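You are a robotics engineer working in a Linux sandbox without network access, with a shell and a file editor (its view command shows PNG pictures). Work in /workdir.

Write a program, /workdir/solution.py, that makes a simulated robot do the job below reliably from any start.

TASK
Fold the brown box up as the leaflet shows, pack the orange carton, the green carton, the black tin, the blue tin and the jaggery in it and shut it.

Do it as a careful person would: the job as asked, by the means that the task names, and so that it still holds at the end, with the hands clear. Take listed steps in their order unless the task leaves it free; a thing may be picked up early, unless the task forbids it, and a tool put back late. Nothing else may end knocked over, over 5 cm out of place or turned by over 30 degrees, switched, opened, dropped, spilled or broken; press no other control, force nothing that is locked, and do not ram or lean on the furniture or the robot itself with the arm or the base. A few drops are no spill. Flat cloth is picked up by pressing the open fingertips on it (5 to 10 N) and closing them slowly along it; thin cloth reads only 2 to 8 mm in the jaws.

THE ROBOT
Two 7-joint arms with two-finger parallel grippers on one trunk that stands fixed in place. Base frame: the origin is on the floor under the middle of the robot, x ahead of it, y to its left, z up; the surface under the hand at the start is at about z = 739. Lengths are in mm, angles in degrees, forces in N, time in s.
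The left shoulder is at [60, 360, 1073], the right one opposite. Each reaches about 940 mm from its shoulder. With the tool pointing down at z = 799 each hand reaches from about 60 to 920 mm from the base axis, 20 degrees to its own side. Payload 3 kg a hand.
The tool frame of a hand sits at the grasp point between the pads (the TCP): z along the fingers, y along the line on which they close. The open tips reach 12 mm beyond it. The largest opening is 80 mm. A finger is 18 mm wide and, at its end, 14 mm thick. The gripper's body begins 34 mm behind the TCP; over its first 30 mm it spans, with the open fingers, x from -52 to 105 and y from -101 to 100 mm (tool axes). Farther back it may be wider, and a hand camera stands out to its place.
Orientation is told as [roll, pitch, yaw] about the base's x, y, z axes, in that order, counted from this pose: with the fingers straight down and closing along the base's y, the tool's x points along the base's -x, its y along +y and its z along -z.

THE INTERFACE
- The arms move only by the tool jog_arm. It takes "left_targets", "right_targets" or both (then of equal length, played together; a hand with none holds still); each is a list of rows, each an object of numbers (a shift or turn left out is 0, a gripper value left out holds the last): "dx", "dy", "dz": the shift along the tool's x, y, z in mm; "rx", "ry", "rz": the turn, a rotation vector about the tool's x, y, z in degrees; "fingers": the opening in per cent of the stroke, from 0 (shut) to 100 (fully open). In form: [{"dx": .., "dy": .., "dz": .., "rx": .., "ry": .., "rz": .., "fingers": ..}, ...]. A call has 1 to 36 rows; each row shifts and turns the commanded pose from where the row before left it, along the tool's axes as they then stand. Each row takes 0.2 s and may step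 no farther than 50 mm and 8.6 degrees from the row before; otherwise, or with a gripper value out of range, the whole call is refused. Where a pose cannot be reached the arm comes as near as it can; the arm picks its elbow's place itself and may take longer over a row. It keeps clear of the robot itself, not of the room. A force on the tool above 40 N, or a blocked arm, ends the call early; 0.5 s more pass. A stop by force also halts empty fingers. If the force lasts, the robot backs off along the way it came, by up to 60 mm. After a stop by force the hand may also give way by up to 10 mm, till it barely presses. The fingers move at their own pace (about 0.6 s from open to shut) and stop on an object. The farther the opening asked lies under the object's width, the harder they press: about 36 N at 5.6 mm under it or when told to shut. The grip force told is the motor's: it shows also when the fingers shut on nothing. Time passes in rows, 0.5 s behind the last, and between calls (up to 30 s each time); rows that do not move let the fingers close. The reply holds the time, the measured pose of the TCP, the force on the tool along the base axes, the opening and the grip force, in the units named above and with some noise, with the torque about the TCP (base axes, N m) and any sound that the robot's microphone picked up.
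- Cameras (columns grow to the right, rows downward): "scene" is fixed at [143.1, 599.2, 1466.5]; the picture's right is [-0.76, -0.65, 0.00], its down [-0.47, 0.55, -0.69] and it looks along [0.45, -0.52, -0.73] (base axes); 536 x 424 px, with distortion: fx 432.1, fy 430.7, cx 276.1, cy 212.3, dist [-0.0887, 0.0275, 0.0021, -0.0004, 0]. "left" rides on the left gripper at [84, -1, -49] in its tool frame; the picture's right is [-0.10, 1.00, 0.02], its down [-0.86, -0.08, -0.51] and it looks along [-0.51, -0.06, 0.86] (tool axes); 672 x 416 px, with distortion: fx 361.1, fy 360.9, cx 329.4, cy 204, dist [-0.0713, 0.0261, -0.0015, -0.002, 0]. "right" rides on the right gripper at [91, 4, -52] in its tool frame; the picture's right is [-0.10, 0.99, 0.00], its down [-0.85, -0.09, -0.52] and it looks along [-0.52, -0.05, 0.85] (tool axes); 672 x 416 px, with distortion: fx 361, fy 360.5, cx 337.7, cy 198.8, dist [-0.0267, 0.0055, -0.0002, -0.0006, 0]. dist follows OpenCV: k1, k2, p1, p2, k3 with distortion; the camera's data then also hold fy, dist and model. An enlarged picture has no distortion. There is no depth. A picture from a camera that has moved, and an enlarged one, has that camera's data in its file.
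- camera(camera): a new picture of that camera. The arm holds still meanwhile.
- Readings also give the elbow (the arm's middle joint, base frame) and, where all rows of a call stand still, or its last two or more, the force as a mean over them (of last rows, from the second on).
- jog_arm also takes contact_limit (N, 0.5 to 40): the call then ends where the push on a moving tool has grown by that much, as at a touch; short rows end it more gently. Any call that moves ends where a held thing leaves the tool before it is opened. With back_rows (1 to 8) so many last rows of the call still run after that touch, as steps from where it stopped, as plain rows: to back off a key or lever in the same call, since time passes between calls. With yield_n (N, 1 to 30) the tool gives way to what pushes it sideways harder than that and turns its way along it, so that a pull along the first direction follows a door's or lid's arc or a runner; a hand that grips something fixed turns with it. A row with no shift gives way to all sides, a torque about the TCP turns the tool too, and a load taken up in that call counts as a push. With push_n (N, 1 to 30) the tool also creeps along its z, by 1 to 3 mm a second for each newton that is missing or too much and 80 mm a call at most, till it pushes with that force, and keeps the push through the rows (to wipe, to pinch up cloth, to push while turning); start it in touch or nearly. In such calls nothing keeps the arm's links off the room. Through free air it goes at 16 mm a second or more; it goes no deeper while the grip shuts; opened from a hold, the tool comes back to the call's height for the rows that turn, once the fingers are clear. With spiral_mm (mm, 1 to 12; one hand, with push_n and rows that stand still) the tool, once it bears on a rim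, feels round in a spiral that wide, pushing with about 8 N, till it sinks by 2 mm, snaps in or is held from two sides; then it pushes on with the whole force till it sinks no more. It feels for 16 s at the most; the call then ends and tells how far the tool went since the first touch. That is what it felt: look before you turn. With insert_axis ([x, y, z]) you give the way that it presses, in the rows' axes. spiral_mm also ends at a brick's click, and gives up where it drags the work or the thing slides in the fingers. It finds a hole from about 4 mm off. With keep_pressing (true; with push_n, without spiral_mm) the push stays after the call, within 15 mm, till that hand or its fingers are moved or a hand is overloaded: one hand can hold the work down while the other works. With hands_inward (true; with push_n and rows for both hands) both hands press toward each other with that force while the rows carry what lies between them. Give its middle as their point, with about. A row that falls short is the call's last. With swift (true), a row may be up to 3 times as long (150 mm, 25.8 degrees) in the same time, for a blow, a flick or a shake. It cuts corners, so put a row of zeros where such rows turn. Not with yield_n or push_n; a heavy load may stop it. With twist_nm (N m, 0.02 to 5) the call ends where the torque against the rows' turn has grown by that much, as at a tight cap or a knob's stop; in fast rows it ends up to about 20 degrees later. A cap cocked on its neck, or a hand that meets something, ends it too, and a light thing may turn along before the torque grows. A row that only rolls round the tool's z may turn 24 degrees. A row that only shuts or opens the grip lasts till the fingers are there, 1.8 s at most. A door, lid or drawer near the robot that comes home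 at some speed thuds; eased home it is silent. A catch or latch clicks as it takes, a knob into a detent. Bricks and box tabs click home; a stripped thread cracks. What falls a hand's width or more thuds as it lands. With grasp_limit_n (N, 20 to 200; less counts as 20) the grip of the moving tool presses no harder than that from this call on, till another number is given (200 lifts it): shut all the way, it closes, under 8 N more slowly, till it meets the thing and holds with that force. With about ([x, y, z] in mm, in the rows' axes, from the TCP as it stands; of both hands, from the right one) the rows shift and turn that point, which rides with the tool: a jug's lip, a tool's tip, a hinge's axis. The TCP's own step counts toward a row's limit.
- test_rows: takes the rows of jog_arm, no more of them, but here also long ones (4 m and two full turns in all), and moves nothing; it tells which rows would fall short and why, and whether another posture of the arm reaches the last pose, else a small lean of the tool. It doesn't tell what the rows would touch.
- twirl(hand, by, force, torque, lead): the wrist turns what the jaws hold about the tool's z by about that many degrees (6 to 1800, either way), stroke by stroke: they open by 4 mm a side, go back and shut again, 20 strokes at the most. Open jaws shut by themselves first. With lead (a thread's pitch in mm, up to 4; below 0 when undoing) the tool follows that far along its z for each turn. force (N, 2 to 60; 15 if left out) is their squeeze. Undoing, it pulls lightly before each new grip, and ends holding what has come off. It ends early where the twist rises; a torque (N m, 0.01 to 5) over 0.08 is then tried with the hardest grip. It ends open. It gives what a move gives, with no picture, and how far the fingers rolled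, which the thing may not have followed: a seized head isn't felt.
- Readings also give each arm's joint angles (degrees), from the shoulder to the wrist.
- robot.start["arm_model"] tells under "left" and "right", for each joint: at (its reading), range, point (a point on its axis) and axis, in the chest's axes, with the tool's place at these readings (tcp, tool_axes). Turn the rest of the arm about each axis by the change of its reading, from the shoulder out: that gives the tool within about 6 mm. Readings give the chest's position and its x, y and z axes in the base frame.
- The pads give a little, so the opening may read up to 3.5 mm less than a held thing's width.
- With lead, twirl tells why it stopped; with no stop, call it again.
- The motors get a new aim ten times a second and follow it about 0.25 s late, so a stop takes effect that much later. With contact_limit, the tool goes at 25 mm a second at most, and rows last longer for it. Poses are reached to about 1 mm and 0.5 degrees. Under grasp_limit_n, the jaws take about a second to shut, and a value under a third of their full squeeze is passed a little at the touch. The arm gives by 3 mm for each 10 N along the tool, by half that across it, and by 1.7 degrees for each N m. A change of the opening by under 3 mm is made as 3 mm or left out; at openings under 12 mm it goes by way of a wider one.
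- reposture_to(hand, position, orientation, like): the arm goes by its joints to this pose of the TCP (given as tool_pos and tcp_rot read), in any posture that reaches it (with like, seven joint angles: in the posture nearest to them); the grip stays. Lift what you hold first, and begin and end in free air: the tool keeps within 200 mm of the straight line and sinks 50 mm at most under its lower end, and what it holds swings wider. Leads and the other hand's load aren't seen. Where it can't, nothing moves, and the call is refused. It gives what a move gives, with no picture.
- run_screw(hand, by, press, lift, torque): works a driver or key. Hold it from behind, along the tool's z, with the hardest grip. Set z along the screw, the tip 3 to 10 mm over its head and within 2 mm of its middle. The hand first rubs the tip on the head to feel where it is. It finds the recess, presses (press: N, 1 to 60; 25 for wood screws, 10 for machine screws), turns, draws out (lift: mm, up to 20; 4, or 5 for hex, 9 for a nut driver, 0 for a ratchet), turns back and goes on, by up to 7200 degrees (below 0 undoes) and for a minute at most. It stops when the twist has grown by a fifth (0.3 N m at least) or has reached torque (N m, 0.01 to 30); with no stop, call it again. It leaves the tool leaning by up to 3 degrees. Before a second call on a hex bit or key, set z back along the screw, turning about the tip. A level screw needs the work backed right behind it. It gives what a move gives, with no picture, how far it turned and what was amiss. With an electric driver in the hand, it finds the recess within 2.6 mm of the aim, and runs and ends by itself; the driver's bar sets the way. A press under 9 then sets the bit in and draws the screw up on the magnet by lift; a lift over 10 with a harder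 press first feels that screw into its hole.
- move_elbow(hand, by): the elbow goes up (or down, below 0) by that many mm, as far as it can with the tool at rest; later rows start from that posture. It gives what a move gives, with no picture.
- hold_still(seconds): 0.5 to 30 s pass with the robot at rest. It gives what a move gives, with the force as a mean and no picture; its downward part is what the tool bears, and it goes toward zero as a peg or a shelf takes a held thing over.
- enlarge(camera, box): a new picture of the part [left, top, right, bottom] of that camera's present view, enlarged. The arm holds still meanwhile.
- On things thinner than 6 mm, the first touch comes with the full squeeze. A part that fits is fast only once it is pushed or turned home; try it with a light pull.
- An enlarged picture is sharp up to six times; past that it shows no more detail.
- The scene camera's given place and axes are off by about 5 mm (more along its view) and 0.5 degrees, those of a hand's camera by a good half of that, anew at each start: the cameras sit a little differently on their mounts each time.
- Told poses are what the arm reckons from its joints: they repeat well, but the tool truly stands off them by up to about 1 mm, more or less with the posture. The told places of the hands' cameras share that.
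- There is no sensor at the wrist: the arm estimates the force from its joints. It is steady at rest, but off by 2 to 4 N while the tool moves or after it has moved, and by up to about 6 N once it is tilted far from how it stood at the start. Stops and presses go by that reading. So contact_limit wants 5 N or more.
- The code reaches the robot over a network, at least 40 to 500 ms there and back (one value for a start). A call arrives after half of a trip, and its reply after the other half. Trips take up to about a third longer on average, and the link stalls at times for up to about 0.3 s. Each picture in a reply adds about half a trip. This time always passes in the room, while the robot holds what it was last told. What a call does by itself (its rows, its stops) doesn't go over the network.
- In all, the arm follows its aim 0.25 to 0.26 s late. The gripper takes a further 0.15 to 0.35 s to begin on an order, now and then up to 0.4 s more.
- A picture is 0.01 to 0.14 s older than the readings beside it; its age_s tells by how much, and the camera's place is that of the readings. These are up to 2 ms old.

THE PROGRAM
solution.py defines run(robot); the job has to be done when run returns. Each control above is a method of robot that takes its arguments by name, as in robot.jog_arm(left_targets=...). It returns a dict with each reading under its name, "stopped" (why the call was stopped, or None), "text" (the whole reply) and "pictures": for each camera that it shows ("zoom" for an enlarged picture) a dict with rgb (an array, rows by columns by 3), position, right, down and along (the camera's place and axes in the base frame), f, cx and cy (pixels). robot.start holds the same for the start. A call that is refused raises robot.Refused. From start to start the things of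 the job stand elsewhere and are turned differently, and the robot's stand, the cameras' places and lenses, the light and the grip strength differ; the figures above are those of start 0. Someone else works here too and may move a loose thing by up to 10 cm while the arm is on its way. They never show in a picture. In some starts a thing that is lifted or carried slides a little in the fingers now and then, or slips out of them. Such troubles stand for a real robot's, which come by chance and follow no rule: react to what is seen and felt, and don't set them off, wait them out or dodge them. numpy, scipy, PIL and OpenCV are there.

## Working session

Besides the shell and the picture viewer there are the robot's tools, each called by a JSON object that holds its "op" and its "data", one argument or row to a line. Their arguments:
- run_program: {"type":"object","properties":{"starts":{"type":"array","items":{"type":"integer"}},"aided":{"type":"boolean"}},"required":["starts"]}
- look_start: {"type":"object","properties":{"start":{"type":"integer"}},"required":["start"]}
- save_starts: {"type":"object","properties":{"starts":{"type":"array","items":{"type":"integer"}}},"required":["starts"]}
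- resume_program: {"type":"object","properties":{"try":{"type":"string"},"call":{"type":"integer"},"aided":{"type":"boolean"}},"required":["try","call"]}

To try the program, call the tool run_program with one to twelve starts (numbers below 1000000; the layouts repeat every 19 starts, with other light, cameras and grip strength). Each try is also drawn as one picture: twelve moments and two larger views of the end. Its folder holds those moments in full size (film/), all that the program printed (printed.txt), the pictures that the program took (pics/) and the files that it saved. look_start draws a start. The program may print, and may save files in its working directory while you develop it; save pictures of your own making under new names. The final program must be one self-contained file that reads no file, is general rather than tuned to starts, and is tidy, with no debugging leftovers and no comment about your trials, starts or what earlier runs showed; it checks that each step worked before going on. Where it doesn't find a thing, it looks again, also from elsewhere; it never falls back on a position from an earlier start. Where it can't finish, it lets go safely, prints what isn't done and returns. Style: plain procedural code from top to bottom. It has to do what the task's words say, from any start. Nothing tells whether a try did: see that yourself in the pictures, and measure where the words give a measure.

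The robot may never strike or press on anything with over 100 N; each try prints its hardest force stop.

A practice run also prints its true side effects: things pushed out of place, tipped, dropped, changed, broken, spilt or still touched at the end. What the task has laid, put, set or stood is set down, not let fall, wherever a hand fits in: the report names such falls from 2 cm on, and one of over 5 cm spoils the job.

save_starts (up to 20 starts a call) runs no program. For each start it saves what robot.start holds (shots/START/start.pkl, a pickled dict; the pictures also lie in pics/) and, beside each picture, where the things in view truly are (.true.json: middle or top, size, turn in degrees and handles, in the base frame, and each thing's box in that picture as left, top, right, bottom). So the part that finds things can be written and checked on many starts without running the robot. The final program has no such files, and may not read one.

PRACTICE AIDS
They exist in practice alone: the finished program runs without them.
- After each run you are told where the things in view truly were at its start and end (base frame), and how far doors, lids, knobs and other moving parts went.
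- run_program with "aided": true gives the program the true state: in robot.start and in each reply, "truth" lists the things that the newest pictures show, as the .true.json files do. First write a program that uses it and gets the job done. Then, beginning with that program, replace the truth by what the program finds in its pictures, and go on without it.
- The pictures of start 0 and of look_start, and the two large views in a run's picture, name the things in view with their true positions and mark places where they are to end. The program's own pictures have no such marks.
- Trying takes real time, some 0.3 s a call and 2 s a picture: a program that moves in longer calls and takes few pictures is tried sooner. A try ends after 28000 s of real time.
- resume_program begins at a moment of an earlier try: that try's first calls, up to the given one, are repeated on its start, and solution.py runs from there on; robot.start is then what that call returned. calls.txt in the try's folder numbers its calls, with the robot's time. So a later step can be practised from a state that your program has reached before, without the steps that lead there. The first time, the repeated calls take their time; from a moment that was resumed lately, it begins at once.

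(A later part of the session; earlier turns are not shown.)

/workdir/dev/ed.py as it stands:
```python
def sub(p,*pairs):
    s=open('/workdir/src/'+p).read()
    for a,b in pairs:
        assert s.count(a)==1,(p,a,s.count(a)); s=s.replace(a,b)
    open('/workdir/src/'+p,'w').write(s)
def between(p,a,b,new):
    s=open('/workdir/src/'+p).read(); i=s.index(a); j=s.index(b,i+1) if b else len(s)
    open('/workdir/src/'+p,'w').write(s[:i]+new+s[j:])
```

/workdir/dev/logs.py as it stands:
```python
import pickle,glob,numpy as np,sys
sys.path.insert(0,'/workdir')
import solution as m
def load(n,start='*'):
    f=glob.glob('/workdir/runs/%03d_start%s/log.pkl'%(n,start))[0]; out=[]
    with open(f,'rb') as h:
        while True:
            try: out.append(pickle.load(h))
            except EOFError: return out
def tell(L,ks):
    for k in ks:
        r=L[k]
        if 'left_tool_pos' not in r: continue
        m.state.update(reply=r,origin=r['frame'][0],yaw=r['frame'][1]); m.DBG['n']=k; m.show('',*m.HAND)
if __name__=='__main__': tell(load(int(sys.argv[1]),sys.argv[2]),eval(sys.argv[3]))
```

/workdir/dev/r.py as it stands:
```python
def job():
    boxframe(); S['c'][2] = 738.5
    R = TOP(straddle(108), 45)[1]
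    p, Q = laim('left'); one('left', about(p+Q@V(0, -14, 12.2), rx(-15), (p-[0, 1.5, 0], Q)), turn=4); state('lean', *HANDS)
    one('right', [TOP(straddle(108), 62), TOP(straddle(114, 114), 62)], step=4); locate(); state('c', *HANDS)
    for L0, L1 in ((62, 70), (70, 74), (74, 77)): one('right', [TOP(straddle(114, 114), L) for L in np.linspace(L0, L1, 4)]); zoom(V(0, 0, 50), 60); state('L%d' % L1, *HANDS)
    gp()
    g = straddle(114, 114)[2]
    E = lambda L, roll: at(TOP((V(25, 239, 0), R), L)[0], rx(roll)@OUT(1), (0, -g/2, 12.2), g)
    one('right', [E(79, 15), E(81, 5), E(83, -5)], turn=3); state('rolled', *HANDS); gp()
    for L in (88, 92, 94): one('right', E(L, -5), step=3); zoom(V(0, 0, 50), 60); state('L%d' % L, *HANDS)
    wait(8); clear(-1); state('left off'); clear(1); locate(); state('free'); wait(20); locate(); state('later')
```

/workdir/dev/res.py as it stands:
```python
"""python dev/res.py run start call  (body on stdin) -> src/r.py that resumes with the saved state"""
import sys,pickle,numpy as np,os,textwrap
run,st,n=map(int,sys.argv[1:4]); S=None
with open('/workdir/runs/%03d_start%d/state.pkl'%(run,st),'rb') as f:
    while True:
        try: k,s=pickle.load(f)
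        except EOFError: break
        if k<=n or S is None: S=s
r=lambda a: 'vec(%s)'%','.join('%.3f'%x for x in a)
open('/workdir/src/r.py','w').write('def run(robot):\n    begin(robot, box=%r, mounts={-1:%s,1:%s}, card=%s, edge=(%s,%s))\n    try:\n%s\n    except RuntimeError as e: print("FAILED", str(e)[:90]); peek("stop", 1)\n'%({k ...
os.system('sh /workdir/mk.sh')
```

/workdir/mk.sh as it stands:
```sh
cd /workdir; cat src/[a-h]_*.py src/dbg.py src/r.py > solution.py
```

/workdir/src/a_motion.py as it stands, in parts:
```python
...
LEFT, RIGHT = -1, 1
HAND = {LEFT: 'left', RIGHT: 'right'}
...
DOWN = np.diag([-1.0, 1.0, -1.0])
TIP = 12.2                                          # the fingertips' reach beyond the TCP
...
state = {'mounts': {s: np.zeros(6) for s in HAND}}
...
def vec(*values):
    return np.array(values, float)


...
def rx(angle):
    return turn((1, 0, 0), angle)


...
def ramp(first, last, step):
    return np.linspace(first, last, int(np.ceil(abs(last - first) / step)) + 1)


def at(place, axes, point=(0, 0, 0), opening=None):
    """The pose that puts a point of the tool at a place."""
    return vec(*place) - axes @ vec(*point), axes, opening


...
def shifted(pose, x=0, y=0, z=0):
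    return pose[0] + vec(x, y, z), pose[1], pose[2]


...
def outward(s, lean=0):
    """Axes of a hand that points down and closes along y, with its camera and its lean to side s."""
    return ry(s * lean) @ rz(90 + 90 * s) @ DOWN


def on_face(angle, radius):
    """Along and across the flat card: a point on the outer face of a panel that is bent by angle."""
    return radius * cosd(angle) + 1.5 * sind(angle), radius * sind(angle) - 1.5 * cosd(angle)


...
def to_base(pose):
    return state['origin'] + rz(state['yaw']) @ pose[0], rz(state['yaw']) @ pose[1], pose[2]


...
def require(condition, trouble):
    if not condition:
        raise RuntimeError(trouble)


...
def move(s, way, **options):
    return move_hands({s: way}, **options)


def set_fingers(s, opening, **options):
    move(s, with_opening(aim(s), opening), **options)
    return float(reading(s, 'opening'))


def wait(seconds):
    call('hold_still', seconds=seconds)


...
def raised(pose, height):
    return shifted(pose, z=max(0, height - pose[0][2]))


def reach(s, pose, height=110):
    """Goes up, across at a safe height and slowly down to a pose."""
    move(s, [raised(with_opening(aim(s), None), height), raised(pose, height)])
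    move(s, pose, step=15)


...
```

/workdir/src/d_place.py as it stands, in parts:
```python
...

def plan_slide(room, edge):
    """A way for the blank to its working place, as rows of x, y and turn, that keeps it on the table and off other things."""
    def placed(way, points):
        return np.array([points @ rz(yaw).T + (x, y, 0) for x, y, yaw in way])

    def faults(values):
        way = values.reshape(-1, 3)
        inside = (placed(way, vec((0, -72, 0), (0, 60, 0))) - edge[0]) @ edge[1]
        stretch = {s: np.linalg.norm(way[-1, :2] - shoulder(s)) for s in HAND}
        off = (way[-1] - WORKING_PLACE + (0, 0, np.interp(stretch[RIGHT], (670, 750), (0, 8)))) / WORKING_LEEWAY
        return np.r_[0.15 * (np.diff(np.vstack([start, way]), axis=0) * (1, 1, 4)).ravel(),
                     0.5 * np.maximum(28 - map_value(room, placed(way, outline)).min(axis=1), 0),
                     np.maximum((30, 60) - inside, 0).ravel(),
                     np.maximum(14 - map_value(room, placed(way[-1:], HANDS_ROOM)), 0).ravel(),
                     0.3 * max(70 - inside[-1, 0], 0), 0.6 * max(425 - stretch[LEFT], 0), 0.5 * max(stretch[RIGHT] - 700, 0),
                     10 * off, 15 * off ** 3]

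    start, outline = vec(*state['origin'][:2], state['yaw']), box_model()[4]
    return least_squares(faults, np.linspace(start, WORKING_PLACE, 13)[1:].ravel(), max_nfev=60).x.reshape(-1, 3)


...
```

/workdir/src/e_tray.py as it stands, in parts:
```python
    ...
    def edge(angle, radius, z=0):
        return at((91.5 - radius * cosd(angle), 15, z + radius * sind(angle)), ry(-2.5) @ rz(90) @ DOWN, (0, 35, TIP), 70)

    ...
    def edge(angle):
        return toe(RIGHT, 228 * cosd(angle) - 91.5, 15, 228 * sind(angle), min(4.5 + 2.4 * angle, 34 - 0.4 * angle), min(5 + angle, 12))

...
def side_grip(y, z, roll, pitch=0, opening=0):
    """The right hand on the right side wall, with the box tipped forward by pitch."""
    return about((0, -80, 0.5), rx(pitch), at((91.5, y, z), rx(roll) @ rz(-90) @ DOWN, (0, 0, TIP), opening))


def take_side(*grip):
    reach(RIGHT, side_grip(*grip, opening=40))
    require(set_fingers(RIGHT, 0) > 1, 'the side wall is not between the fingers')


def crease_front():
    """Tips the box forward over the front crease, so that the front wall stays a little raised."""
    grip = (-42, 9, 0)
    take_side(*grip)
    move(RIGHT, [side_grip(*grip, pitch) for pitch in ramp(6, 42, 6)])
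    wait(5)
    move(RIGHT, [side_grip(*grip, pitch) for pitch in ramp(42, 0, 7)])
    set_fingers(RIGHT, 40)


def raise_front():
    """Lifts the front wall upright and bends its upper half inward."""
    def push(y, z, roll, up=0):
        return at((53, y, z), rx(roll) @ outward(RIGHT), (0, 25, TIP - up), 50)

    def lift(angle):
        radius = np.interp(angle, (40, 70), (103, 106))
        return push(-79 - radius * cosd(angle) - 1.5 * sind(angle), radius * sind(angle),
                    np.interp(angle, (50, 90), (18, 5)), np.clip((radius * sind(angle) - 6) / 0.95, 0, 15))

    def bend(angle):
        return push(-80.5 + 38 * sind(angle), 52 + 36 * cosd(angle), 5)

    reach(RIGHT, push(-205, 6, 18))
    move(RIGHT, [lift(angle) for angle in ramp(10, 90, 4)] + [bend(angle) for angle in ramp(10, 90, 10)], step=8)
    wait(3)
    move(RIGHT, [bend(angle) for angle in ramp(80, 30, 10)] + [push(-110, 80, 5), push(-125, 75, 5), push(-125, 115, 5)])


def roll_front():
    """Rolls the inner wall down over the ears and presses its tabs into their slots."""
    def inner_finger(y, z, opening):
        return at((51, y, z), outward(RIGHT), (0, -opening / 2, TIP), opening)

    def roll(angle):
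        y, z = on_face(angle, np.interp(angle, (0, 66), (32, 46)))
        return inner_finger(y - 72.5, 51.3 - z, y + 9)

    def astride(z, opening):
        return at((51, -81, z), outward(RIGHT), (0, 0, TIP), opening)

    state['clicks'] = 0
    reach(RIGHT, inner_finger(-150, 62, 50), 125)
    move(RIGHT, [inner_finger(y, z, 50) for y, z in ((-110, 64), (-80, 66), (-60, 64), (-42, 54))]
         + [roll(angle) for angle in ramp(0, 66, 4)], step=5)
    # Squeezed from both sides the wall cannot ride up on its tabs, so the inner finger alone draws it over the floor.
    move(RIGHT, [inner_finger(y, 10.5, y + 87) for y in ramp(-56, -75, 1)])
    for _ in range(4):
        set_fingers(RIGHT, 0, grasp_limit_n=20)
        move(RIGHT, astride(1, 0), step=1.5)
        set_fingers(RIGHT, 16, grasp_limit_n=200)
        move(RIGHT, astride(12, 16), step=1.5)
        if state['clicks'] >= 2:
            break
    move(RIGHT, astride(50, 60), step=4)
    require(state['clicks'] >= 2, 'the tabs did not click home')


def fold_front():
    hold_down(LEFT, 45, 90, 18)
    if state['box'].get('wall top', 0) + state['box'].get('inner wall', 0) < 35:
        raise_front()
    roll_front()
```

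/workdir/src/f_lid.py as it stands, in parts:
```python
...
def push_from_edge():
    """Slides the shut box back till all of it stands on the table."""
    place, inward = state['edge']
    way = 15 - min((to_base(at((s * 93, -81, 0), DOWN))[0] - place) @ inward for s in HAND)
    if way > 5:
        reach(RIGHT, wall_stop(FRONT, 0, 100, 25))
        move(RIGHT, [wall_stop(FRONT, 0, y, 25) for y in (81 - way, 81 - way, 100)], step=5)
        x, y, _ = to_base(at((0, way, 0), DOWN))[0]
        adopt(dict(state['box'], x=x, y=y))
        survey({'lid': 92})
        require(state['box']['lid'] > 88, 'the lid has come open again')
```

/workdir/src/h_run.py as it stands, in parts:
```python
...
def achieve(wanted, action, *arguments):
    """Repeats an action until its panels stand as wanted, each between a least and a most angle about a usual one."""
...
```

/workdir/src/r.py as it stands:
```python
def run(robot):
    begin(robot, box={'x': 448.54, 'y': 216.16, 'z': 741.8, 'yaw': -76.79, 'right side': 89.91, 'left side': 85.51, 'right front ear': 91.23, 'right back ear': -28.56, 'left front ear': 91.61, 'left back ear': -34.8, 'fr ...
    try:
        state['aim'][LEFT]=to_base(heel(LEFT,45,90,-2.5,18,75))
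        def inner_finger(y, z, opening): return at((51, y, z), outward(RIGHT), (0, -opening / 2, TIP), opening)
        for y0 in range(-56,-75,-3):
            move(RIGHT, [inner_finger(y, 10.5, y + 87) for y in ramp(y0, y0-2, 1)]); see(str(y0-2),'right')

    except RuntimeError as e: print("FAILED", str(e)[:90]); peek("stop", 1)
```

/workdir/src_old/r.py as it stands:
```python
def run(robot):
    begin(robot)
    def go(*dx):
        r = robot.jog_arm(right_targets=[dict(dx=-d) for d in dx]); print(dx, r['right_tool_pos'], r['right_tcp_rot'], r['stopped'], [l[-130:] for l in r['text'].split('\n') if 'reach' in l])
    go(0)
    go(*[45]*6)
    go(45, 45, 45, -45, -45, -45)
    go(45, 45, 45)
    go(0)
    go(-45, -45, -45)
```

{"op": "resume_program", "data": {
  "try": "079_start62",
  "call": 177,
  "aided": true
}}

```text
start 62: the program ran to its end; ended at 435 s after 14 calls; force stops 0; side effects: remedy box is still touched; remedy box front is still touched; remedy box inner is still touched; remedy box back is still touched; remedy box lid is still touched; picture: runs/080_start62/film.png
truly, at the start (base frame, mm): brown box middle [405.0, 227.0, 744.0], turned -55.0 degrees; orange carton middle [591.0, -13.0, 761.0], turned -137.0 degrees; brown box inside top [406.0, 228.0, 745.0], turned -55.0 degrees; green carton middle [488.0, 5.0, 761.0], turned -163.0 degrees; black tin middle [492.0, -72.0, 761.0], turned 141.0 degrees; blue tin middle [605.0, -114.0, 761.0], turned -65.0 degrees; jaggery middle [570.0, -170.0, 761.0], turned 2.0 degrees; brown box right lid wing middle [634.0, 260.0, 744.0], turned to 0.0 degrees (shut 90.0, open 0.0); brown box lid middle [570.0, 345.0, 744.0], turned to 0.0 degrees (shut 90.0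, open 0.0); brown box right back ear middle [557.0, 192.0, 744.0], turned to 0.0 degrees (shut 90.0, open 0.0); brown box lid flap middle [647.0, 399.0, 744.0], turned to 0.0 degrees (shut 90.0, open 0.0); brown box back wall middle [490.0, 287.0, 744.0], turned to -0.0 degrees (shut 90.0, open 0.0); brown box left lid wing middle [511.0, 433.0, 744.0], turned to 0.0 degrees (shut 90.0, open 0.0); remedy board middle [552.0, -88.0, 747.0], turned 2.0 degrees; brown box right side middle [472.0, 132.0, 744.0], turned to 0.0 degrees (shut 90.0, open 0.0); brown box left back ear middle [422.0, 382.0, 744.0], turned to 0.0 degrees (shut 90.0, open 0.0)
truly, at the end (base frame, mm): brown box middle [447.0, 216.0, 744.0], turned -78.0 degrees; brown box right front ear middle [386.0, 140.0, 769.0], turned to 89.6 degrees (shut 90.0, open 0.0); brown box back wall middle [549.0, 238.0, 744.0], turned to -0.0 degrees (shut 90.0, open 0.0); brown box front wall middle [369.0, 200.0, 769.0], turned to 89.4 degrees (shut 90.0, open 0.0); brown box inner wall middle [378.0, 202.0, 772.0], turned to 103.6 degrees (shut 90.0, open 0.0); brown box wall top middle [372.0, 200.0, 795.0], turned to 70.8 degrees (shut 90.0, open 0.0); brown box left back ear middle [521.0, 342.0, 769.0], turned to -35.2 degrees (shut 90.0, open 0.0); brown box right side middle [466.0, 127.0, 769.0], turned to 90.2 degrees (shut 90.0, open 0.0); brown box left side middle [428.0, 306.0, 769.0], turned to 90.4 degrees (shut 90.0, open 0.0); brown box lid middle [646.0, 259.0, 744.0], turned to 0.0 degrees (shut 90.0, open 0.0); brown box left lid wing middle [627.0, 363.0, 744.0], turned to 0.1 degrees (shut 90.0, open 0.0); brown box right back ear middle [567.0, 134.0, 769.0], turned to -29.3 degrees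 (shut 90.0, open 0.0); brown box right lid wing middle [671.0, 155.0, 744.0], turned to 1.3 degrees (shut 90.0, open 0.0); brown box lid flap middle [738.0, 278.0, 744.0], turned to 0.1 degrees (shut 90.0, open 0.0); remedy board middle [552.0, -88.0, 747.0], turned 2.0 degrees; remedy leaflet middle [904.0, 367.0, 875.0], turned -81.0 degrees
truly, parts that move: brown box right lid wing turns from 90 (shut) to 0 (open) degrees: 0 at the start, 0 to 1.4 on the way, 1.3 at the end; brown box lid turns from 90 (shut) to 0 (open) degrees: 0 at the start, 0 to 0 on the way, 0 at the end; brown box right back ear turns from 90 (shut) to 0 (open) degrees: 0 at the start, -55.6 to 0.2 on the way, -29.3 at the end; brown box lid flap turns from 90 (shut) to 0 (open) degrees: 0 at the start, 0 to 0.1 on the way, 0.1 at the end; brown box back wall turns from 90 (shut) to 0 (open) degrees: -0 at the start, -0 to 13.8 on the way, -0 at the end; brown box left lid wing turns from 90 (shut) to 0 (open) degrees: 0 at the start, 0 to 1.4 on the way, 0.1 at the end; brown box right side turns from 90 (shut) to 0 (open) degrees: 0 at the start, 0 to 153.8 on the way, 90.2 at the end; brown box left back ear turns from 90 (shut) to 0 (open) degrees: 0 at the start, -64.2 to 0.2 on the way, -35.2 at the end
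2 -58: l(-40.2,89.9,17.3)F(-2,-2,18)g74.8 r(51.2,-70.8,23.2)F(-2,9,0)g30.1 box(0,0,2)y-0t0 RFE=90 IW=63 FW=89 WT=97 LBE=-35 RS=90 LS=90 LFE=90
4 -61: l(-39.9,89.6,17.2)F(-2,-3,18)g74.8 r(51.2,-71.0,24.0)F(0,10,3)g27.2 WT=96
6 -64: l(-39.8,89.1,17.2)F(-2,-4,19)g74.8 r(50.9,-71.5,25.0)F(-3,12,5)g24.2 box(-1,-1,2)y-1t0
8 -67: l(-39.1,88.3,17.4)F(-1,-5,19)g74.8 r(51.1,-73.2,25.2)F(-3,13,3)g22.0 box(-0,-2,2)y-1t0 IW=72 WT=90
10 -70: l(-39.1,88.3,17.4)F(-1,-5,19)g74.8 r(50.9,-74.2,25.5)F(-1,11,6)g19.6 IW=82 WT=84
12 -73: l(-39.1,88.4,17.4)F(-1,-5,19)g74.8 r(50.9,-75.4,25.5)F(-2,13,6)g16.9 IW=91 WT=78
14 -76: l(-39.1,88.4,17.4)F(-1,-5,19)g74.8 r(51.1,-77.4,25.6)F(-2,12,6)g13.0 IW=104 WT=71
```

```bash
cd /workdir/dev; python - <<'E'
from ed import *
between('e_tray.py','def crease_front():','def raise_front():','''def crease_front():
    """Tips the box forward over the front crease, well away from the table's edge, so that the front wall stays a little raised."""
    grip = (-42, 9, 0)
    tipping = [shifted(side_grip(*grip, pitch), y=max(0, 50 - inside_edge(0, -80))) for pitch in ramp(0, 42, 6)]
    take_side(*grip)
    move(RIGHT, tipping, step=8)
    wait(5)
    move(RIGHT, tipping[::-1] + [side_grip(*grip)], step=8)
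    set_fingers(RIGHT, 40)


''')
between('e_tray.py','def roll_front():','def fold_front():','''def spanning(x, front, rear):
    """The right hand with the tips of its pads at two places, each given by y and z."""
    y, z = vec(*rear) - front
    opening = np.hypot(y, z)
    return at((x, *rear), rx(np.degrees(np.arctan2(z, y))) @ outward(RIGHT), (0, -opening / 2, TIP), opening)


def roll_front():
    """Rolls the inner wall down over the ears and presses its tabs into their slots."""
    def roll(angle):
        y, z = on_face(angle, np.interp(angle, (0, 66), (32, 46)))
        return spanning(51, (-81.5, min(36, 51.3 - z)), (y - 72.5, 51.3 - z))

    def draw(y):
        z = np.interp(y, (-62, -56), (14.5, 10.5))
        return spanning(51, (-87, z), (y, z))

    def astride(z, opening):
        return at((51, -81, z), outward(RIGHT), (0, 0, TIP), opening)

    approach = [spanning(51, (y - 40, z - 19), (y, z)) for y, z in ((-150, 62), (-110, 63), (-80, 64), (-60, 63), (-42, 57))]
    state['clicks'] = 0
    reach(RIGHT, approach[0], 125)
    move(RIGHT, approach + [roll(angle) for angle in ramp(0, 66, 4)], step=5)
    # Squeezed from both sides the wall cannot ride up on its tabs, so the inner finger alone draws it over the floor.
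    move(RIGHT, [draw(y) for y in ramp(-56, -75, 0.6)])
    for _ in range(4):
        set_fingers(RIGHT, 0, grasp_limit_n=20)
        move(RIGHT, astride(4, 0), step=1.5)
        set_fingers(RIGHT, 16, grasp_limit_n=200)
        move(RIGHT, astride(15, 16), step=1.5)
        if state['clicks'] >= 2:
            break
    move(RIGHT, astride(50, 60), step=4)
    require(state['clicks'] >= 2, 'the tabs did not click home')


''')
sub('d_place.py',("def plan_slide(room, edge):",'''def inside_edge(x, y):
    """How far a place of the box's frame lies inside the table's near edge."""
    return (to_base(at((x, y, 0), DOWN))[0] - state['edge'][0]) @ state['edge'][1]


def plan_slide(room, edge):'''))
sub('f_lid.py',("""    place, inward = state['edge']
    way = 15 - min((to_base(at((s * 93, -81, 0), DOWN))[0] - place) @ inward for s in HAND)
""","    way = 15 - min(inside_edge(s * 93, -81) for s in HAND)\n"))
E
cd ..; grep -n "box" runs/079_start62/notes.txt | tail -4;  python dev/res.py 79 62 190 <<'E'
achieve({'front wall': (84, 90, 96), 'wall top': (45, 85, 135), 'inner wall': (60, 95, 135)}, fold_front)
E
OMP_NUM_THREADS=1 python dev/dry.py "[ALL[k] for k in (1,4,5,7)]" "crease_front(); achieve({},fold_front)"
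```

```text
10:165 t378 box 449,216,-77 m0.94 err -0,0,-1,0 FW=20
11:194 t447 box 460,218,-76 m0.89 err -0,-1,-1,0 FW=50 WT=68/56 IW=100/33
12:216 t495 box 463,220,-75 m0.94 err 0,-0,-1,-0 FW=51 WT=71/56 IW=19/33
13:238 t546 box 467,221,-75 m0.94 err -0,-0,-1,-0 FW=51 WT=82/56 IW=4/33
(448, 216, -76) 
(436, 189, -75) 
(444, 157, -75) 
(529, 207, -85)  gap  27(5,8) lim 36r2
```

```bash
cd /workdir; sed -i 's/astride(4, 0)/astride(2.5, 0)/' src/e_tray.py; python dev/res.py 79 62 194 <<'E'
achieve({'front wall': (84, 90, 96), 'wall top': (45, 85, 135), 'inner wall': (60, 95, 135)}, fold_front)
E
```

```text
(no output)
```

{"op": "resume_program", "data": {
  "try": "079_start62",
  "call": 195,
  "aided": true
}}

```text
start 62: the program ran to its end; ended at 511 s after 24 calls; force stops 1, the hardest at 40 N; side effects: none; picture: runs/081_start62/film.png
truly, at the start (base frame, mm): brown box middle [405.0, 227.0, 744.0], turned -55.0 degrees; orange carton middle [591.0, -13.0, 761.0], turned -137.0 degrees; brown box inside top [406.0, 228.0, 745.0], turned -55.0 degrees; green carton middle [488.0, 5.0, 761.0], turned -163.0 degrees; black tin middle [492.0, -72.0, 761.0], turned 141.0 degrees; blue tin middle [605.0, -114.0, 761.0], turned -65.0 degrees; jaggery middle [570.0, -170.0, 761.0], turned 2.0 degrees; brown box right lid wing middle [634.0, 260.0, 744.0], turned to 0.0 degrees (shut 90.0, open 0.0); brown box lid middle [570.0, 345.0, 744.0], turned to 0.0 degrees (shut 90.0, open 0.0); brown box right back ear middle [557.0, 192.0, 744.0], turned to 0.0 degrees (shut 90.0, open 0.0); brown box lid flap middle [647.0, 399.0, 744.0], turned to 0.0 degrees (shut 90.0, open 0.0); brown box back wall middle [490.0, 287.0, 744.0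], turned to -0.0 degrees (shut 90.0, open 0.0); brown box left lid wing middle [511.0, 433.0, 744.0], turned to 0.0 degrees (shut 90.0, open 0.0); remedy board middle [552.0, -88.0, 747.0], turned 2.0 degrees; brown box right side middle [472.0, 132.0, 744.0], turned to 0.0 degrees (shut 90.0, open 0.0); brown box left back ear middle [422.0, 382.0, 744.0], turned to 0.0 degrees (shut 90.0, open 0.0)
truly, at the end (base frame, mm): brown box middle [458.0, 219.0, 744.0], turned -77.0 degrees; orange carton middle [591.0, -14.0, 761.0], turned -137.0 degrees; brown box inside top [460.0, 219.0, 745.0], turned -77.0 degrees; green carton middle [488.0, 5.0, 761.0], turned -163.0 degrees; black tin middle [492.0, -72.0, 761.0], turned 141.0 degrees; blue tin middle [605.0, -114.0, 761.0], turned -65.0 degrees; jaggery middle [570.0, -170.0, 761.0], turned 2.0 degrees; brown box right back ear middle [580.0, 140.0, 769.0], turned to -29.3 degrees (shut 90.0, open 0.0); brown box left back ear middle [529.0, 347.0, 769.0], turned to -35.2 degrees (shut 90.0, open 0.0); brown box left side middle [437.0, 308.0, 769.0], turned to 90.3 degrees (shut 90.0, open 0.0); brown box right side middle [480.0, 130.0, 769.0], turned to 90.1 degrees (shut 90.0, open 0.0); brown box wall top middle [385.0, 201.0, 794.0], turned to 83.7 degrees (shut 90.0, open 0.0); brown box inner wall middle [388.0, 202.0, 770.0], turned to 95.4 degrees (shut 90.0, open 0.0); brown box back wall middle [560.0, 243.0, 744.0], turned to -0.0 degrees (shut 90.0, open 0.0); brown box front wall middle [381.0, 201.0, 769.0], turned to 89.5 degrees (shut 90.0, open 0.0); brown box right lid wing middle [684.0, 164.0, 744.0], turned to 1.2 degrees (shut 90.0, open 0.0)
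truly, parts that move: brown box right lid wing turns from 90 (shut) to 0 (open) degrees: 0 at the start, 0 to 1.2 on the way, 1.2 at the end; brown box lid turns from 90 (shut) to 0 (open) degrees: 0 at the start, 0 to 0 on the way, 0 at the end; brown box right back ear turns from 90 (shut) to 0 (open) degrees: 0 at the start, -29.3 to 0 on the way, -29.3 at the end; brown box lid flap turns from 90 (shut) to 0 (open) degrees: 0 at the start, 0 to 0.1 on the way, 0 at the end; brown box back wall turns from 90 (shut) to 0 (open) degrees: -0 at the start, -0 to -0 on the way, -0 at the end; brown box left lid wing turns from 90 (shut) to 0 (open) degrees: 0 at the start, 0 to 0.1 on the way, 0.1 at the end; brown box right side turns from 90 (shut) to 0 (open) degrees: 0 at the start, 0 to 90.2 on the way, 90.1 at the end; brown box left back ear turns from 90 (shut) to 0 (open) degrees: 0 at the start, -35.2 to 0 on the way, -35.2 at the end
```

```bash
cd /workdir/dev; cat ../runs/081_start62/notes.txt; python logs.py 81 62 "range(5,16)" | cut -c1-110
```

```text
  10 heard: click, click
24 t509 box 458,219,-77 m0.93 err -0,-0,-1,0 FW=91 WT=82 IW=80/95
5 : l(-39.7,89.8,17.3)F(-3,-4,18)g74.9 r(51.0,-175.8,62.7)F(-1,-2,1)g44.7
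6 : l(-39.7,90.0,17.3)F(-2,-3,17)g74.9 r(51.5,-61.1,37.4)F(-1,-0,2)g39.3
7 : l(-39.7,90.0,17.3)F(-2,-3,17)g74.9 r(51.6,-66.4,23.2)F(-1,3,2)g30.0
8 : l(-39.0,88.5,17.2)F(-2,-7,18)g74.8 r(51.5,-76.2,29.3)F(-4,11,2)g15.5
9 : l(-39.0,88.5,17.2)F(-2,-6,18)g74.8 r(51.4,-77.7,29.2)F(-1,9,5)g12.0
10 : l(-39.1,88.7,17.2)F(-2,-5,17)g74.9 r(51.0,-78.5,24.1)F(2,2,21)g9.4
11 : l(-39.0,88.9,17.2)F(-2,-5,18)g74.9 r(51.5,-78.3,24.3)F(-0,1,1)g16.4
12 : l(-39.0,89.0,17.2)F(-2,-5,18)g74.8 r(51.2,-81.0,27.0)F(-1,2,-1)g16.7
13 : l(-38.9,89.2,17.3)F(-1,-5,17)g74.8 r(51.3,-81.6,62.8)F(-1,-0,-1)g60.1
14 : l(-38.9,89.2,17.3)F(-2,-5,17)g74.8 r(50.9,-80.3,130.5)F(-1,1,-0)g60.1
15 : l(-38.9,89.2,17.3)F(-2,-5,17)g74.8 r(246.6,-0.5,171.3)F(-1,-0,1)g79.9
```

```bash
cd /workdir; sed -i "s/'wall top': (45, 85, 135), 'inner wall': (60, 95, 135)/'wall top': (0, 85, 180), 'inner wall': (0, 95, 180)/" src/h_run.py; : > src/r.py; sh mk.sh
```

```text
(no output)
```

{"op": "run_program", "data": {
  "starts": [9,13,74,64,67],
  "aided": true
}}

```text
start 9: the program ran to its end; ended at 1108 s after 510 calls; force stops 0; side effects: none; picture: runs/082_start9/film.png
truly, at the start (base frame, mm): brown box middle [524.0, 251.0, 750.0], turned 5.0 degrees; orange carton middle [645.0, -177.0, 766.0], turned 151.0 degrees; brown box inside top [524.0, 253.0, 752.0], turned 5.0 degrees; green carton middle [691.0, -114.0, 766.0], turned -116.0 degrees; black tin middle [635.0, -76.0, 767.0], turned 71.0 degrees; blue tin middle [574.0, -144.0, 767.0], turned -73.0 degrees; jaggery middle [549.0, -18.0, 767.0], turned -88.0 degrees; brown box right side middle [641.0, 261.0, 750.0], turned to 0.0 degrees (shut 90.0, open 0.0); brown box right front ear middle [649.0, 156.0, 750.0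], turned to -0.0 degrees (shut 90.0, open 0.0); brown box front wall middle [533.0, 147.0, 750.0], turned to -0.0 degrees (shut 90.0, open 0.0); brown box wall top middle [535.0, 119.0, 750.0], turned to -0.0 degrees (shut 90.0, open 0.0); remedy leaflet middle [868.0, 293.0, 881.0], turned -76.0 degrees; brown box right back ear middle [632.0, 364.0, 750.0], turned to 0.0 degrees (shut 90.0, open 0.0); brown box inner wall middle [537.0, 91.0, 750.0], turned to -0.0 degrees (shut 90.0, open 0.0); remedy board middle [619.0, -98.0, 753.0], turned -130.0 degrees; brown box back wall middle [516.0, 355.0, 750.0], turned to -0.0 degrees (shut 90.0, open 0.0)
truly, at the end (base frame, mm): brown box middle [431.0, 180.0, 750.0], turned -76.0 degrees; brown box right lid wing middle [456.0, 99.0, 780.0], turned to 96.5 degrees (shut 90.0, open 0.0); brown box left lid wing middle [414.0, 263.0, 780.0], turned to 95.4 degrees (shut 90.0, open 0.0); brown box right side middle [454.0, 91.0, 775.0], turned to 90.5 degrees (shut 90.0, open 0.0); brown box left side middle [408.0, 268.0, 775.0], turned to 90.8 degrees (shut 90.0, open 0.0); brown box lid middle [438.0, 182.0, 799.0], turned to 93.2 degrees (shut 90.0, open 0.0); brown box back wall middle [509.0, 200.0, 775.0], turned to 87.6 degrees (shut 90.0, open 0.0); brown box wall top middle [357.0, 161.0, 801.0], turned to 84.8 degrees (shut 90.0, open 0.0); brown box lid flap middle [365.0, 163.0, 778.0], turned to 86.6 degrees (shut 90.0, open 0.0); brown box inner wall middle [361.0, 162.0, 776.0], turned to 94.3 degrees (shut 90.0, open 0.0); brown box front wall middle [354.0, 160.0, 775.0], turned to 89.5 degrees (shut 90.0, open 0.0); remedy board middle [619.0, -98.0, 753.0], turned -130.0 degrees
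truly, parts that move: brown box right side turns from 90 (shut) to 0 (open) degrees: 0 at the start, 0 to 154 on the way, 90.5 at the end; brown box right front ear turns from 90 (shut) to 0 (open) degrees: -0 at the start, -56.4 to 154.6 on the way, 89.6 at the end; brown box front wall turns from 90 (shut) to 0 (open) degrees: -0 at the start, -0.1 to 90.6 on the way, 89.5 at the end; brown box wall top turns from 90 (shut) to 0 (open) degrees: -0 at the start, -0 to 98.3 on the way, 84.8 at the end; brown box right back ear turns from 90 (shut) to 0 (open) degrees: 0 at the start, -56.3 to 159.4 on the way, 89.7 at the end; brown box inner wall turns from 90 (shut) to 0 (open) degrees: -0 at the start, -0 to 106.7 on the way, 94.3 at the end; brown box back wall turns from 90 (shut) to 0 (open) degrees: -0 at the start, -2.3 to 90.6 on the way, 87.6 at the end; brown box left back ear turns from 90 (shut) to 0 (open) degrees: 0 at the start, -64.5 to 158.7 on the way, 89.9 at the end
The box is folded, packed and shut.

start 13: the program ran to its end; ended at 79 s after 31 calls; force stops 1, the hardest at 40 N; side effects: none; picture: runs/082_start13/film.png
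truly, at the start (base frame, mm): brown box middle [606.0, 252.0, 733.0], turned 56.0 degrees; orange carton middle [835.0, -233.0, 750.0], turned 84.0 degrees; brown box inside top [604.0, 253.0, 735.0], turned 56.0 degrees; green carton middle [713.0, -264.0, 750.0], turned 114.0 degrees; black tin middle [813.0, -124.0, 750.0], turned 73.0 degrees; blue tin middle [703.0, -188.0, 750.0], turned 149.0 degrees; jaggery middle [738.0, -74.0, 750.0], turned 44.0 degrees; brown box front wall middle [692.0, 194.0, 733.0], turned to -0.0 degrees (shut 90.0, open 0.0); brown box wall top middle [716.0, 178.0, 733.0], turned to -0.0 degrees (shut 90.0, open 0.0); brown box inner wall middle [739.0, 163.0, 733.0], turned to 0.0 degrees (shut 90.0, open 0.0); brown box left front ear middle [628.0, 97.0, 733.0], turned to -0.0 degrees (shut 90.0, open 0.0); brown box left side middle [540.0, 156.0, 733.0], turned to 0.0 degrees (shut 90.0, open 0.0); brown box right front ear middle [758.0, 290.0, 733.0], turned to -0.0 degrees (shut 90.0, open 0.0); brown box right side middle [671.0, 349.0, 733.0], turned to -0.0 degrees (shut 90.0, open 0.0); brown box back wall middle [519.0, 311.0, 733.0], turned to -0.0 degrees (shut 90.0, open 0.0); brown box left back ear middle [454.0, 214.0, 733.0], turned to 0.0 degrees (shut 90.0, open 0.0)
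truly, at the end (base frame, mm): brown box middle [539.0, 171.0, 733.0], turned -77.0 degrees; orange carton middle [835.0, -233.0, 750.0], turned 84.0 degrees; brown box inside top [541.0, 171.0, 735.0], turned -77.0 degrees; green carton middle [713.0, -264.0, 750.0], turned 114.0 degrees; black tin middle [813.0, -124.0, 750.0], turned 73.0 degrees; blue tin middle [703.0, -188.0, 750.0], turned 149.0 degrees; jaggery middle [738.0, -74.0, 750.0], turned 44.0 degrees; brown box front wall middle [438.0, 147.0, 733.0], turned to 0.0 degrees (shut 90.0, open 0.0); brown box left side middle [512.0, 284.0, 733.0], turned to 0.0 degrees (shut 90.0, open 0.0); brown box wall top middle [410.0, 140.0, 733.0], turned to -0.0 degrees (shut 90.0, open 0.0); brown box right side middle [566.0, 57.0, 733.0], turned to 0.0 degrees (shut 90.0, open 0.0); brown box back wall middle [641.0, 195.0, 733.0], turned to -0.0 degrees (shut 90.0, open 0.0); brown box left front ear middle [410.0, 260.0, 733.0], turned to 0.0 degrees (shut 90.0, open 0.0); brown box inner wall middle [383.0, 134.0, 733.0], turned to -0.0 degrees (shut 90.0, open 0.0); brown box right front ear middle [464.0, 33.0, 733.0], turned to 0.0 degrees (shut 90.0, open 0.0); brown box left back ear middle [613.0, 308.0, 733.0], turned to 0.0 degrees (shut 90.0, open 0.0)
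truly, parts that move: brown box front wall turns from 90 (shut) to 0 (open) degrees: -0 at the start, -0 to -0 on the way, 0 at the end; brown box wall top turns from 90 (shut) to 0 (open) degrees: -0 at the start, -0 to -0 on the way, -0 at the end; brown box inner wall turns from 90 (shut) to 0 (open) degrees: 0 at the start, 0 to 0 on the way, -0 at the end; brown box left front ear turns from 90 (shut) to 0 (open) degrees: -0 at the start, -0 to -0 on the way, 0 at the end; brown box left side turns from 90 (shut) to 0 (open) degrees: 0 at the start, 0 to 0 on the way, 0 at the end; brown box right front ear turns from 90 (shut) to 0 (open) degrees: -0 at the start, -0 to -0 on the way, 0 at the end; brown box right side turns from 90 (shut) to 0 (open) degrees: -0 at the start, -0 to -0 on the way, 0 at the end; brown box back wall turns from 90 (shut) to 0 (open) degrees: -0 at the start, -0 to -0 on the way, -0 at the end
  29 STOP in row 36 (left hand): the force on the tool passed its limit at 40
Not done: laying out, folding, packing, shutting (stopped in row 36 (left hand): the force on the tool passed its limit at 40 N (the readings are from after the stop); the commanded pose is now the measured one).

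start 74: the program ran to its end; ended at 1199 s after 521 calls; force stops 0; side effects: none; picture: runs/082_start74/film.png
truly, at the start (base frame, mm): brown box middle [589.0, 204.0, 746.0], turned -102.0 degrees; orange carton middle [617.0, -193.0, 762.0], turned -96.0 degrees; brown box inside top [591.0, 204.0, 747.0], turned -102.0 degrees; green carton middle [539.0, -198.0, 762.0], turned -75.0 degrees; blue tin middle [625.0, -89.0, 763.0], turned 32.0 degrees; jaggery middle [556.0, -31.0, 763.0], turned 14.0 degrees; brown box front wall middle [487.0, 226.0, 746.0], turned to -0.0 degrees (shut 90.0, open 0.0); brown box wall top middle [460.0, 232.0, 746.0], turned to -0.0 degrees (shut 90.0, open 0.0); brown box inner wall middle [432.0, 238.0, 746.0], turned to -0.0 degrees (shut 90.0, open 0.0); brown box left front ear middle [511.0, 340.0, 746.0], turned to -0.0 degrees (shut 90.0, open 0.0); brown box left side middle [614.0, 319.0, 746.0], turned to 0.0 degrees (shut 90.0, open 0.0); brown box right front ear middle [462.0, 112.0, 746.0], turned to -0.0 degrees (shut 90.0, open 0.0); brown box right side middle [565.0, 90.0, 746.0], turned to 0.0 degrees (shut 90.0, open 0.0); brown box back wall middle [691.0, 183.0, 746.0], turned to -0.0 degrees (shut 90.0, open 0.0); brown box left back ear middle [715.0, 297.0, 746.0], turned to 0.0 degrees (shut 90.0, open 0.0); remedy board middle [567.0, -115.0, 748.0], turned -173.0 degrees
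truly, at the end (base frame, mm): brown box left lid wing middle [560.0, 286.0, 776.0], turned to 95.3 degrees (shut 90.0, open 0.0); brown box right lid wing middle [578.0, 115.0, 776.0], turned to 92.5 degrees (shut 90.0, open 0.0); brown box left side middle [556.0, 291.0, 771.0], turned to 90.4 degrees (shut 90.0, open 0.0); brown box right side middle [574.0, 110.0, 771.0], turned to 90.2 degrees (shut 90.0, open 0.0); brown box lid middle [572.0, 201.0, 795.0], turned to 93.0 degrees (shut 90.0, open 0.0); brown box back wall middle [645.0, 209.0, 771.0], turned to 87.5 degrees (shut 90.0, open 0.0); brown box wall top middle [489.0, 193.0, 796.0], turned to 81.3 degrees (shut 90.0, open 0.0); brown box lid flap middle [498.0, 194.0, 774.0], turned to 86.7 degrees (shut 90.0, open 0.0); brown box inner wall middle [493.0, 193.0, 772.0], turned to 97.8 degrees (shut 90.0, open 0.0); brown box front wall middle [486.0, 193.0, 771.0], turned to 89.5 degrees (shut 90.0, open 0.0); remedy board middle [567.0, -115.0, 748.0], turned -173.0 degrees
truly, parts that move: brown box front wall turns from 90 (shut) to 0 (open) degrees: -0 at the start, -0 to 90.6 on the way, 89.5 at the end; brown box wall top turns from 90 (shut) to 0 (open) degrees: -0 at the start, -0 to 98.3 on the way, 81.3 at the end; brown box inner wall turns from 90 (shut) to 0 (open) degrees: -0 at the start, -0 to 109.6 on the way, 97.8 at the end; brown box left front ear turns from 90 (shut) to 0 (open) degrees: -0 at the start, -60.9 to 155.1 on the way, 89.6 at the end; brown box left side turns from 90 (shut) to 0 (open) degrees: 0 at the start, 0 to 155.4 on the way, 90.4 at the end; brown box right front ear turns from 90 (shut) to 0 (open) degrees: -0 at the start, -54.1 to 148.4 on the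 way, 89.6 at the end; brown box right side turns from 90 (shut) to 0 (open) degrees: 0 at the start, 0 to 153.3 on the way, 90.2 at the end; brown box back wall turns from 90 (shut) to 0 (open) degrees: -0 at the start, -2.2 to 90.6 on the way, 87.5 at the end
The box is folded, packed and shut.

start 64: the program ran to its end; ended at 201 s after 88 calls; force stops 0; side effects: none; picture: runs/082_start64/film.png
truly, at the start (base frame, mm): brown box middle [591.0, 204.0, 743.0], turned -131.0 degrees; orange carton middle [540.0, -14.0, 759.0], turned 35.0 degrees; brown box inside top [592.0, 203.0, 745.0], turned -131.0 degrees; green carton middle [502.0, -118.0, 759.0], turned -95.0 degrees; black tin middle [608.0, -76.0, 759.0], turned -3.0 degrees; blue tin middle [563.0, -151.0, 759.0], turned -91.0 degrees; jaggery middle [640.0, -197.0, 759.0], turned -54.0 degrees; brown box front wall middle [512.0, 273.0, 743.0], turned to -0.0 degrees (shut 90.0, open 0.0); brown box wall top middle [491.0, 292.0, 743.0], turned to -0.0 degrees (shut 90.0, open 0.0); brown box inner wall middle [470.0, 310.0, 743.0], turned to -0.0 degrees (shut 90.0, open 0.0); brown box right front ear middle [435.0, 186.0, 743.0], turned to -0.0 degrees (shut 90.0, open 0.0); brown box right side middle [514.0, 116.0, 743.0], turned to 0.0 degrees (shut 90.0, open 0.0); brown box left front ear middle [589.0, 361.0, 743.0], turned to -0.0 degrees (shut 90.0, open 0.0); remedy board middle [583.0, -128.0, 745.0], turned 50.0 degrees; brown box left side middle [668.0, 292.0, 743.0], turned to 0.0 degrees (shut 90.0, open 0.0); brown box back wall middle [669.0, 136.0, 743.0], turned to -0.0 degrees (shut 90.0, open 0.0)
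truly, at the end (base frame, mm): brown box middle [515.0, 204.0, 743.0], turned -79.0 degrees; orange carton middle [540.0, -14.0, 759.0], turned 35.0 degrees; brown box inside top [517.0, 204.0, 745.0], turned -79.0 degrees; blue tin middle [563.0, -151.0, 759.0], turned -91.0 degrees; brown box right side middle [538.0, 89.0, 743.0], turned to 0.0 degrees (shut 90.0, open 0.0); brown box left back ear middle [594.0, 338.0, 743.0], turned to 0.0 degrees (shut 90.0, open 0.0); brown box right back ear middle [640.0, 110.0, 743.0], turned to 0.0 degrees (shut 90.0, open 0.0); brown box left side middle [492.0, 318.0, 743.0], turned to 0.0 degrees (shut 90.0, open 0.0); brown box left lid wing middle [697.0, 348.0, 743.0], turned to 0.0 degrees (shut 90.0, open 0.0); brown box right front ear middle [435.0, 69.0, 743.0], turned to 0.0 degrees (shut 90.0, open 0.0); brown box back wall middle [617.0, 224.0, 743.0], turned to -0.0 degrees (shut 90.0, open 0.0); remedy board middle [583.0, -128.0, 745.0], turned 50.0 degrees; brown box right lid wing middle [738.0, 140.0, 743.0], turned to 0.0 degrees (shut 90.0, open 0.0); brown box lid middle [714.0, 243.0, 743.0], turned to 0.0 degrees (shut 90.0, open 0.0); brown box left front ear middle [389.0, 298.0, 743.0], turned to 0.0 degrees (shut 90.0, open 0.0); brown box front wall middle [413.0, 183.0, 743.0], turned to 0.0 degrees (shut 90.0, open 0.0)
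truly, parts that move: brown box front wall turns from 90 (shut) to 0 (open) degrees: -0 at the start, -0 to -0 on the way, 0 at the end; brown box wall top turns from 90 (shut) to 0 (open) degrees: -0 at the start, -0 to -0 on the way, -0 at the end; brown box inner wall turns from 90 (shut) to 0 (open) degrees: -0 at the start, -0 to -0 on the way, -0 at the end; brown box right front ear turns from 90 (shut) to 0 (open) degrees: -0 at the start, -0 to -0 on the way, 0 at the end; brown box right side turns from 90 (shut) to 0 (open) degrees: 0 at the start, 0 to 0 on the way, 0 at the end; brown box left front ear turns from 90 (shut) to 0 (open) degrees: -0 at the start, -0 to -0 on the way, 0 at the end; brown box left side turns from 90 (shut) to 0 (open) degrees: 0 at the start, 0 to 0 on the way, 0 at the end; brown box back wall turns from 90 (shut) to 0 (open) degrees: -0 at the start, -0 to -0 on the way, -0 at the end
Not done: laying out, folding, packing, shutting (the blank does not slide).

start 67: the program ran to its end; ended at 1092 s after 526 calls; force stops 0; side effects: none; picture: runs/082_start67/film.png
truly, at the start (base frame, mm): brown box middle [497.0, 96.0, 742.0], turned -54.0 degrees; orange carton middle [565.0, -157.0, 758.0], turned -22.0 degrees; brown box inside top [498.0, 97.0, 744.0], turned -54.0 degrees; green carton middle [650.0, -212.0, 758.0], turned -37.0 degrees; black tin middle [642.0, -322.0, 758.0], turned 122.0 degrees; blue tin middle [526.0, -291.0, 758.0], turned 32.0 degrees; jaggery middle [550.0, -375.0, 758.0], turned -29.0 degrees; remedy board middle [598.0, -275.0, 744.0], turned -16.0 degrees; brown box front wall middle [412.0, 35.0, 742.0], turned to -0.0 degrees (shut 90.0, open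 0.0); brown box wall top middle [389.0, 19.0, 742.0], turned to -0.0 degrees (shut 90.0, open 0.0); brown box inner wall middle [367.0, 3.0, 742.0], turned to -0.0 degrees (shut 90.0, open 0.0); brown box left front ear middle [344.0, 130.0, 742.0], turned to -0.0 degrees (shut 90.0, open 0.0); brown box right front ear middle [480.0, -60.0, 742.0], turned to -0.0 degrees (shut 90.0, open 0.0); yellow towel middle [369.0, -611.0, 761.0], its own corners [[397.0, -719.0, 742.0], [444.0, -662.0, 755.0], [308.0, -488.0, 742.0], [402.0, -684.0, 784.0]], 18% lying open; brown box left side middle [429.0, 191.0, 742.0], turned to 0.0 degrees (shut 90.0, open 0.0); brown box right side middle [565.0, 2.0, 742.0], turned to 0.0 degrees (shut 90.0, open 0.0)
truly, at the end (base frame, mm): brown box middle [437.0, 152.0, 742.0], turned -76.0 degrees; brown box inside top [439.0, 153.0, 744.0], turned -76.0 degrees; brown box right lid wing middle [462.0, 71.0, 772.0], turned to 95.3 degrees (shut 90.0, open 0.0); brown box right side middle [459.0, 63.0, 767.0], turned to 89.5 degrees (shut 90.0, open 0.0); brown box left lid wing middle [420.0, 236.0, 772.0], turned to 96.4 degrees (shut 90.0, open 0.0); brown box left side middle [415.0, 240.0, 767.0], turned to 91.2 degrees (shut 90.0, open 0.0); brown box lid middle [444.0, 154.0, 791.0], turned to 93.2 degrees (shut 90.0, open 0.0); brown box left back ear middle [495.0, 232.0, 767.0], turned to 89.5 degrees (shut 90.0, open 0.0); brown box back wall middle [515.0, 172.0, 767.0], turned to 87.5 degrees (shut 90.0, open 0.0); brown box wall top middle [363.0, 134.0, 793.0], turned to 83.2 degrees (shut 90.0, open 0.0); brown box lid flap middle [371.0, 136.0, 770.0], turned to 86.5 degrees (shut 90.0, open 0.0); brown box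 inner wall middle [367.0, 135.0, 768.0], turned to 96.0 degrees (shut 90.0, open 0.0); brown box front wall middle [360.0, 133.0, 767.0], turned to 89.5 degrees (shut 90.0, open 0.0); remedy leaflet middle [882.0, 79.0, 873.0], turned -94.0 degrees; remedy board middle [598.0, -275.0, 744.0], turned -16.0 degrees
truly, parts that move: brown box front wall turns from 90 (shut) to 0 (open) degrees: -0 at the start, -0 to 90.5 on the way, 89.5 at the end; brown box wall top turns from 90 (shut) to 0 (open) degrees: -0 at the start, -0.2 to 98.3 on the way, 83.2 at the end; brown box inner wall turns from 90 (shut) to 0 (open) degrees: -0 at the start, -0 to 108.3 on the way, 96 at the end; brown box left front ear turns from 90 (shut) to 0 (open) degrees: -0 at the start, -61.3 to 154.9 on the way, 89.6 at the end; brown box right front ear turns from 90 (shut) to 0 (open) degrees: -0 at the start, -57.7 to 154.2 on the way, 89.6 at the end; brown box left side turns from 90 (shut) to 0 (open) degrees: 0 at the start, -0.1 to 155.5 on the way, 91.2 at the end; brown box right side turns from 90 (shut) to 0 (open) degrees: 0 at the start, 0 to 154.4 on the way, 89.5 at the end; brown box left back ear turns from 90 (shut) to 0 (open) degrees: 0 at the start, -61.2 to 159.4 on the way, 89.5 at the end
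  retry: the left wing is not between the fingers
267 trouble: l(-122.3,166.1,124.6)F(2,2,-0)g0.0 r(89.1,-46.0,38.0)F(-0,-2,24)g2.9 box(-3,3,3)y1t0 FW=90 WT=83 IW=96 RFE=90 LBE=94 RS=90 LFE=90 LS=91 RBE=94 BW=-2 RW=1
The box is folded, packed and shut.
```

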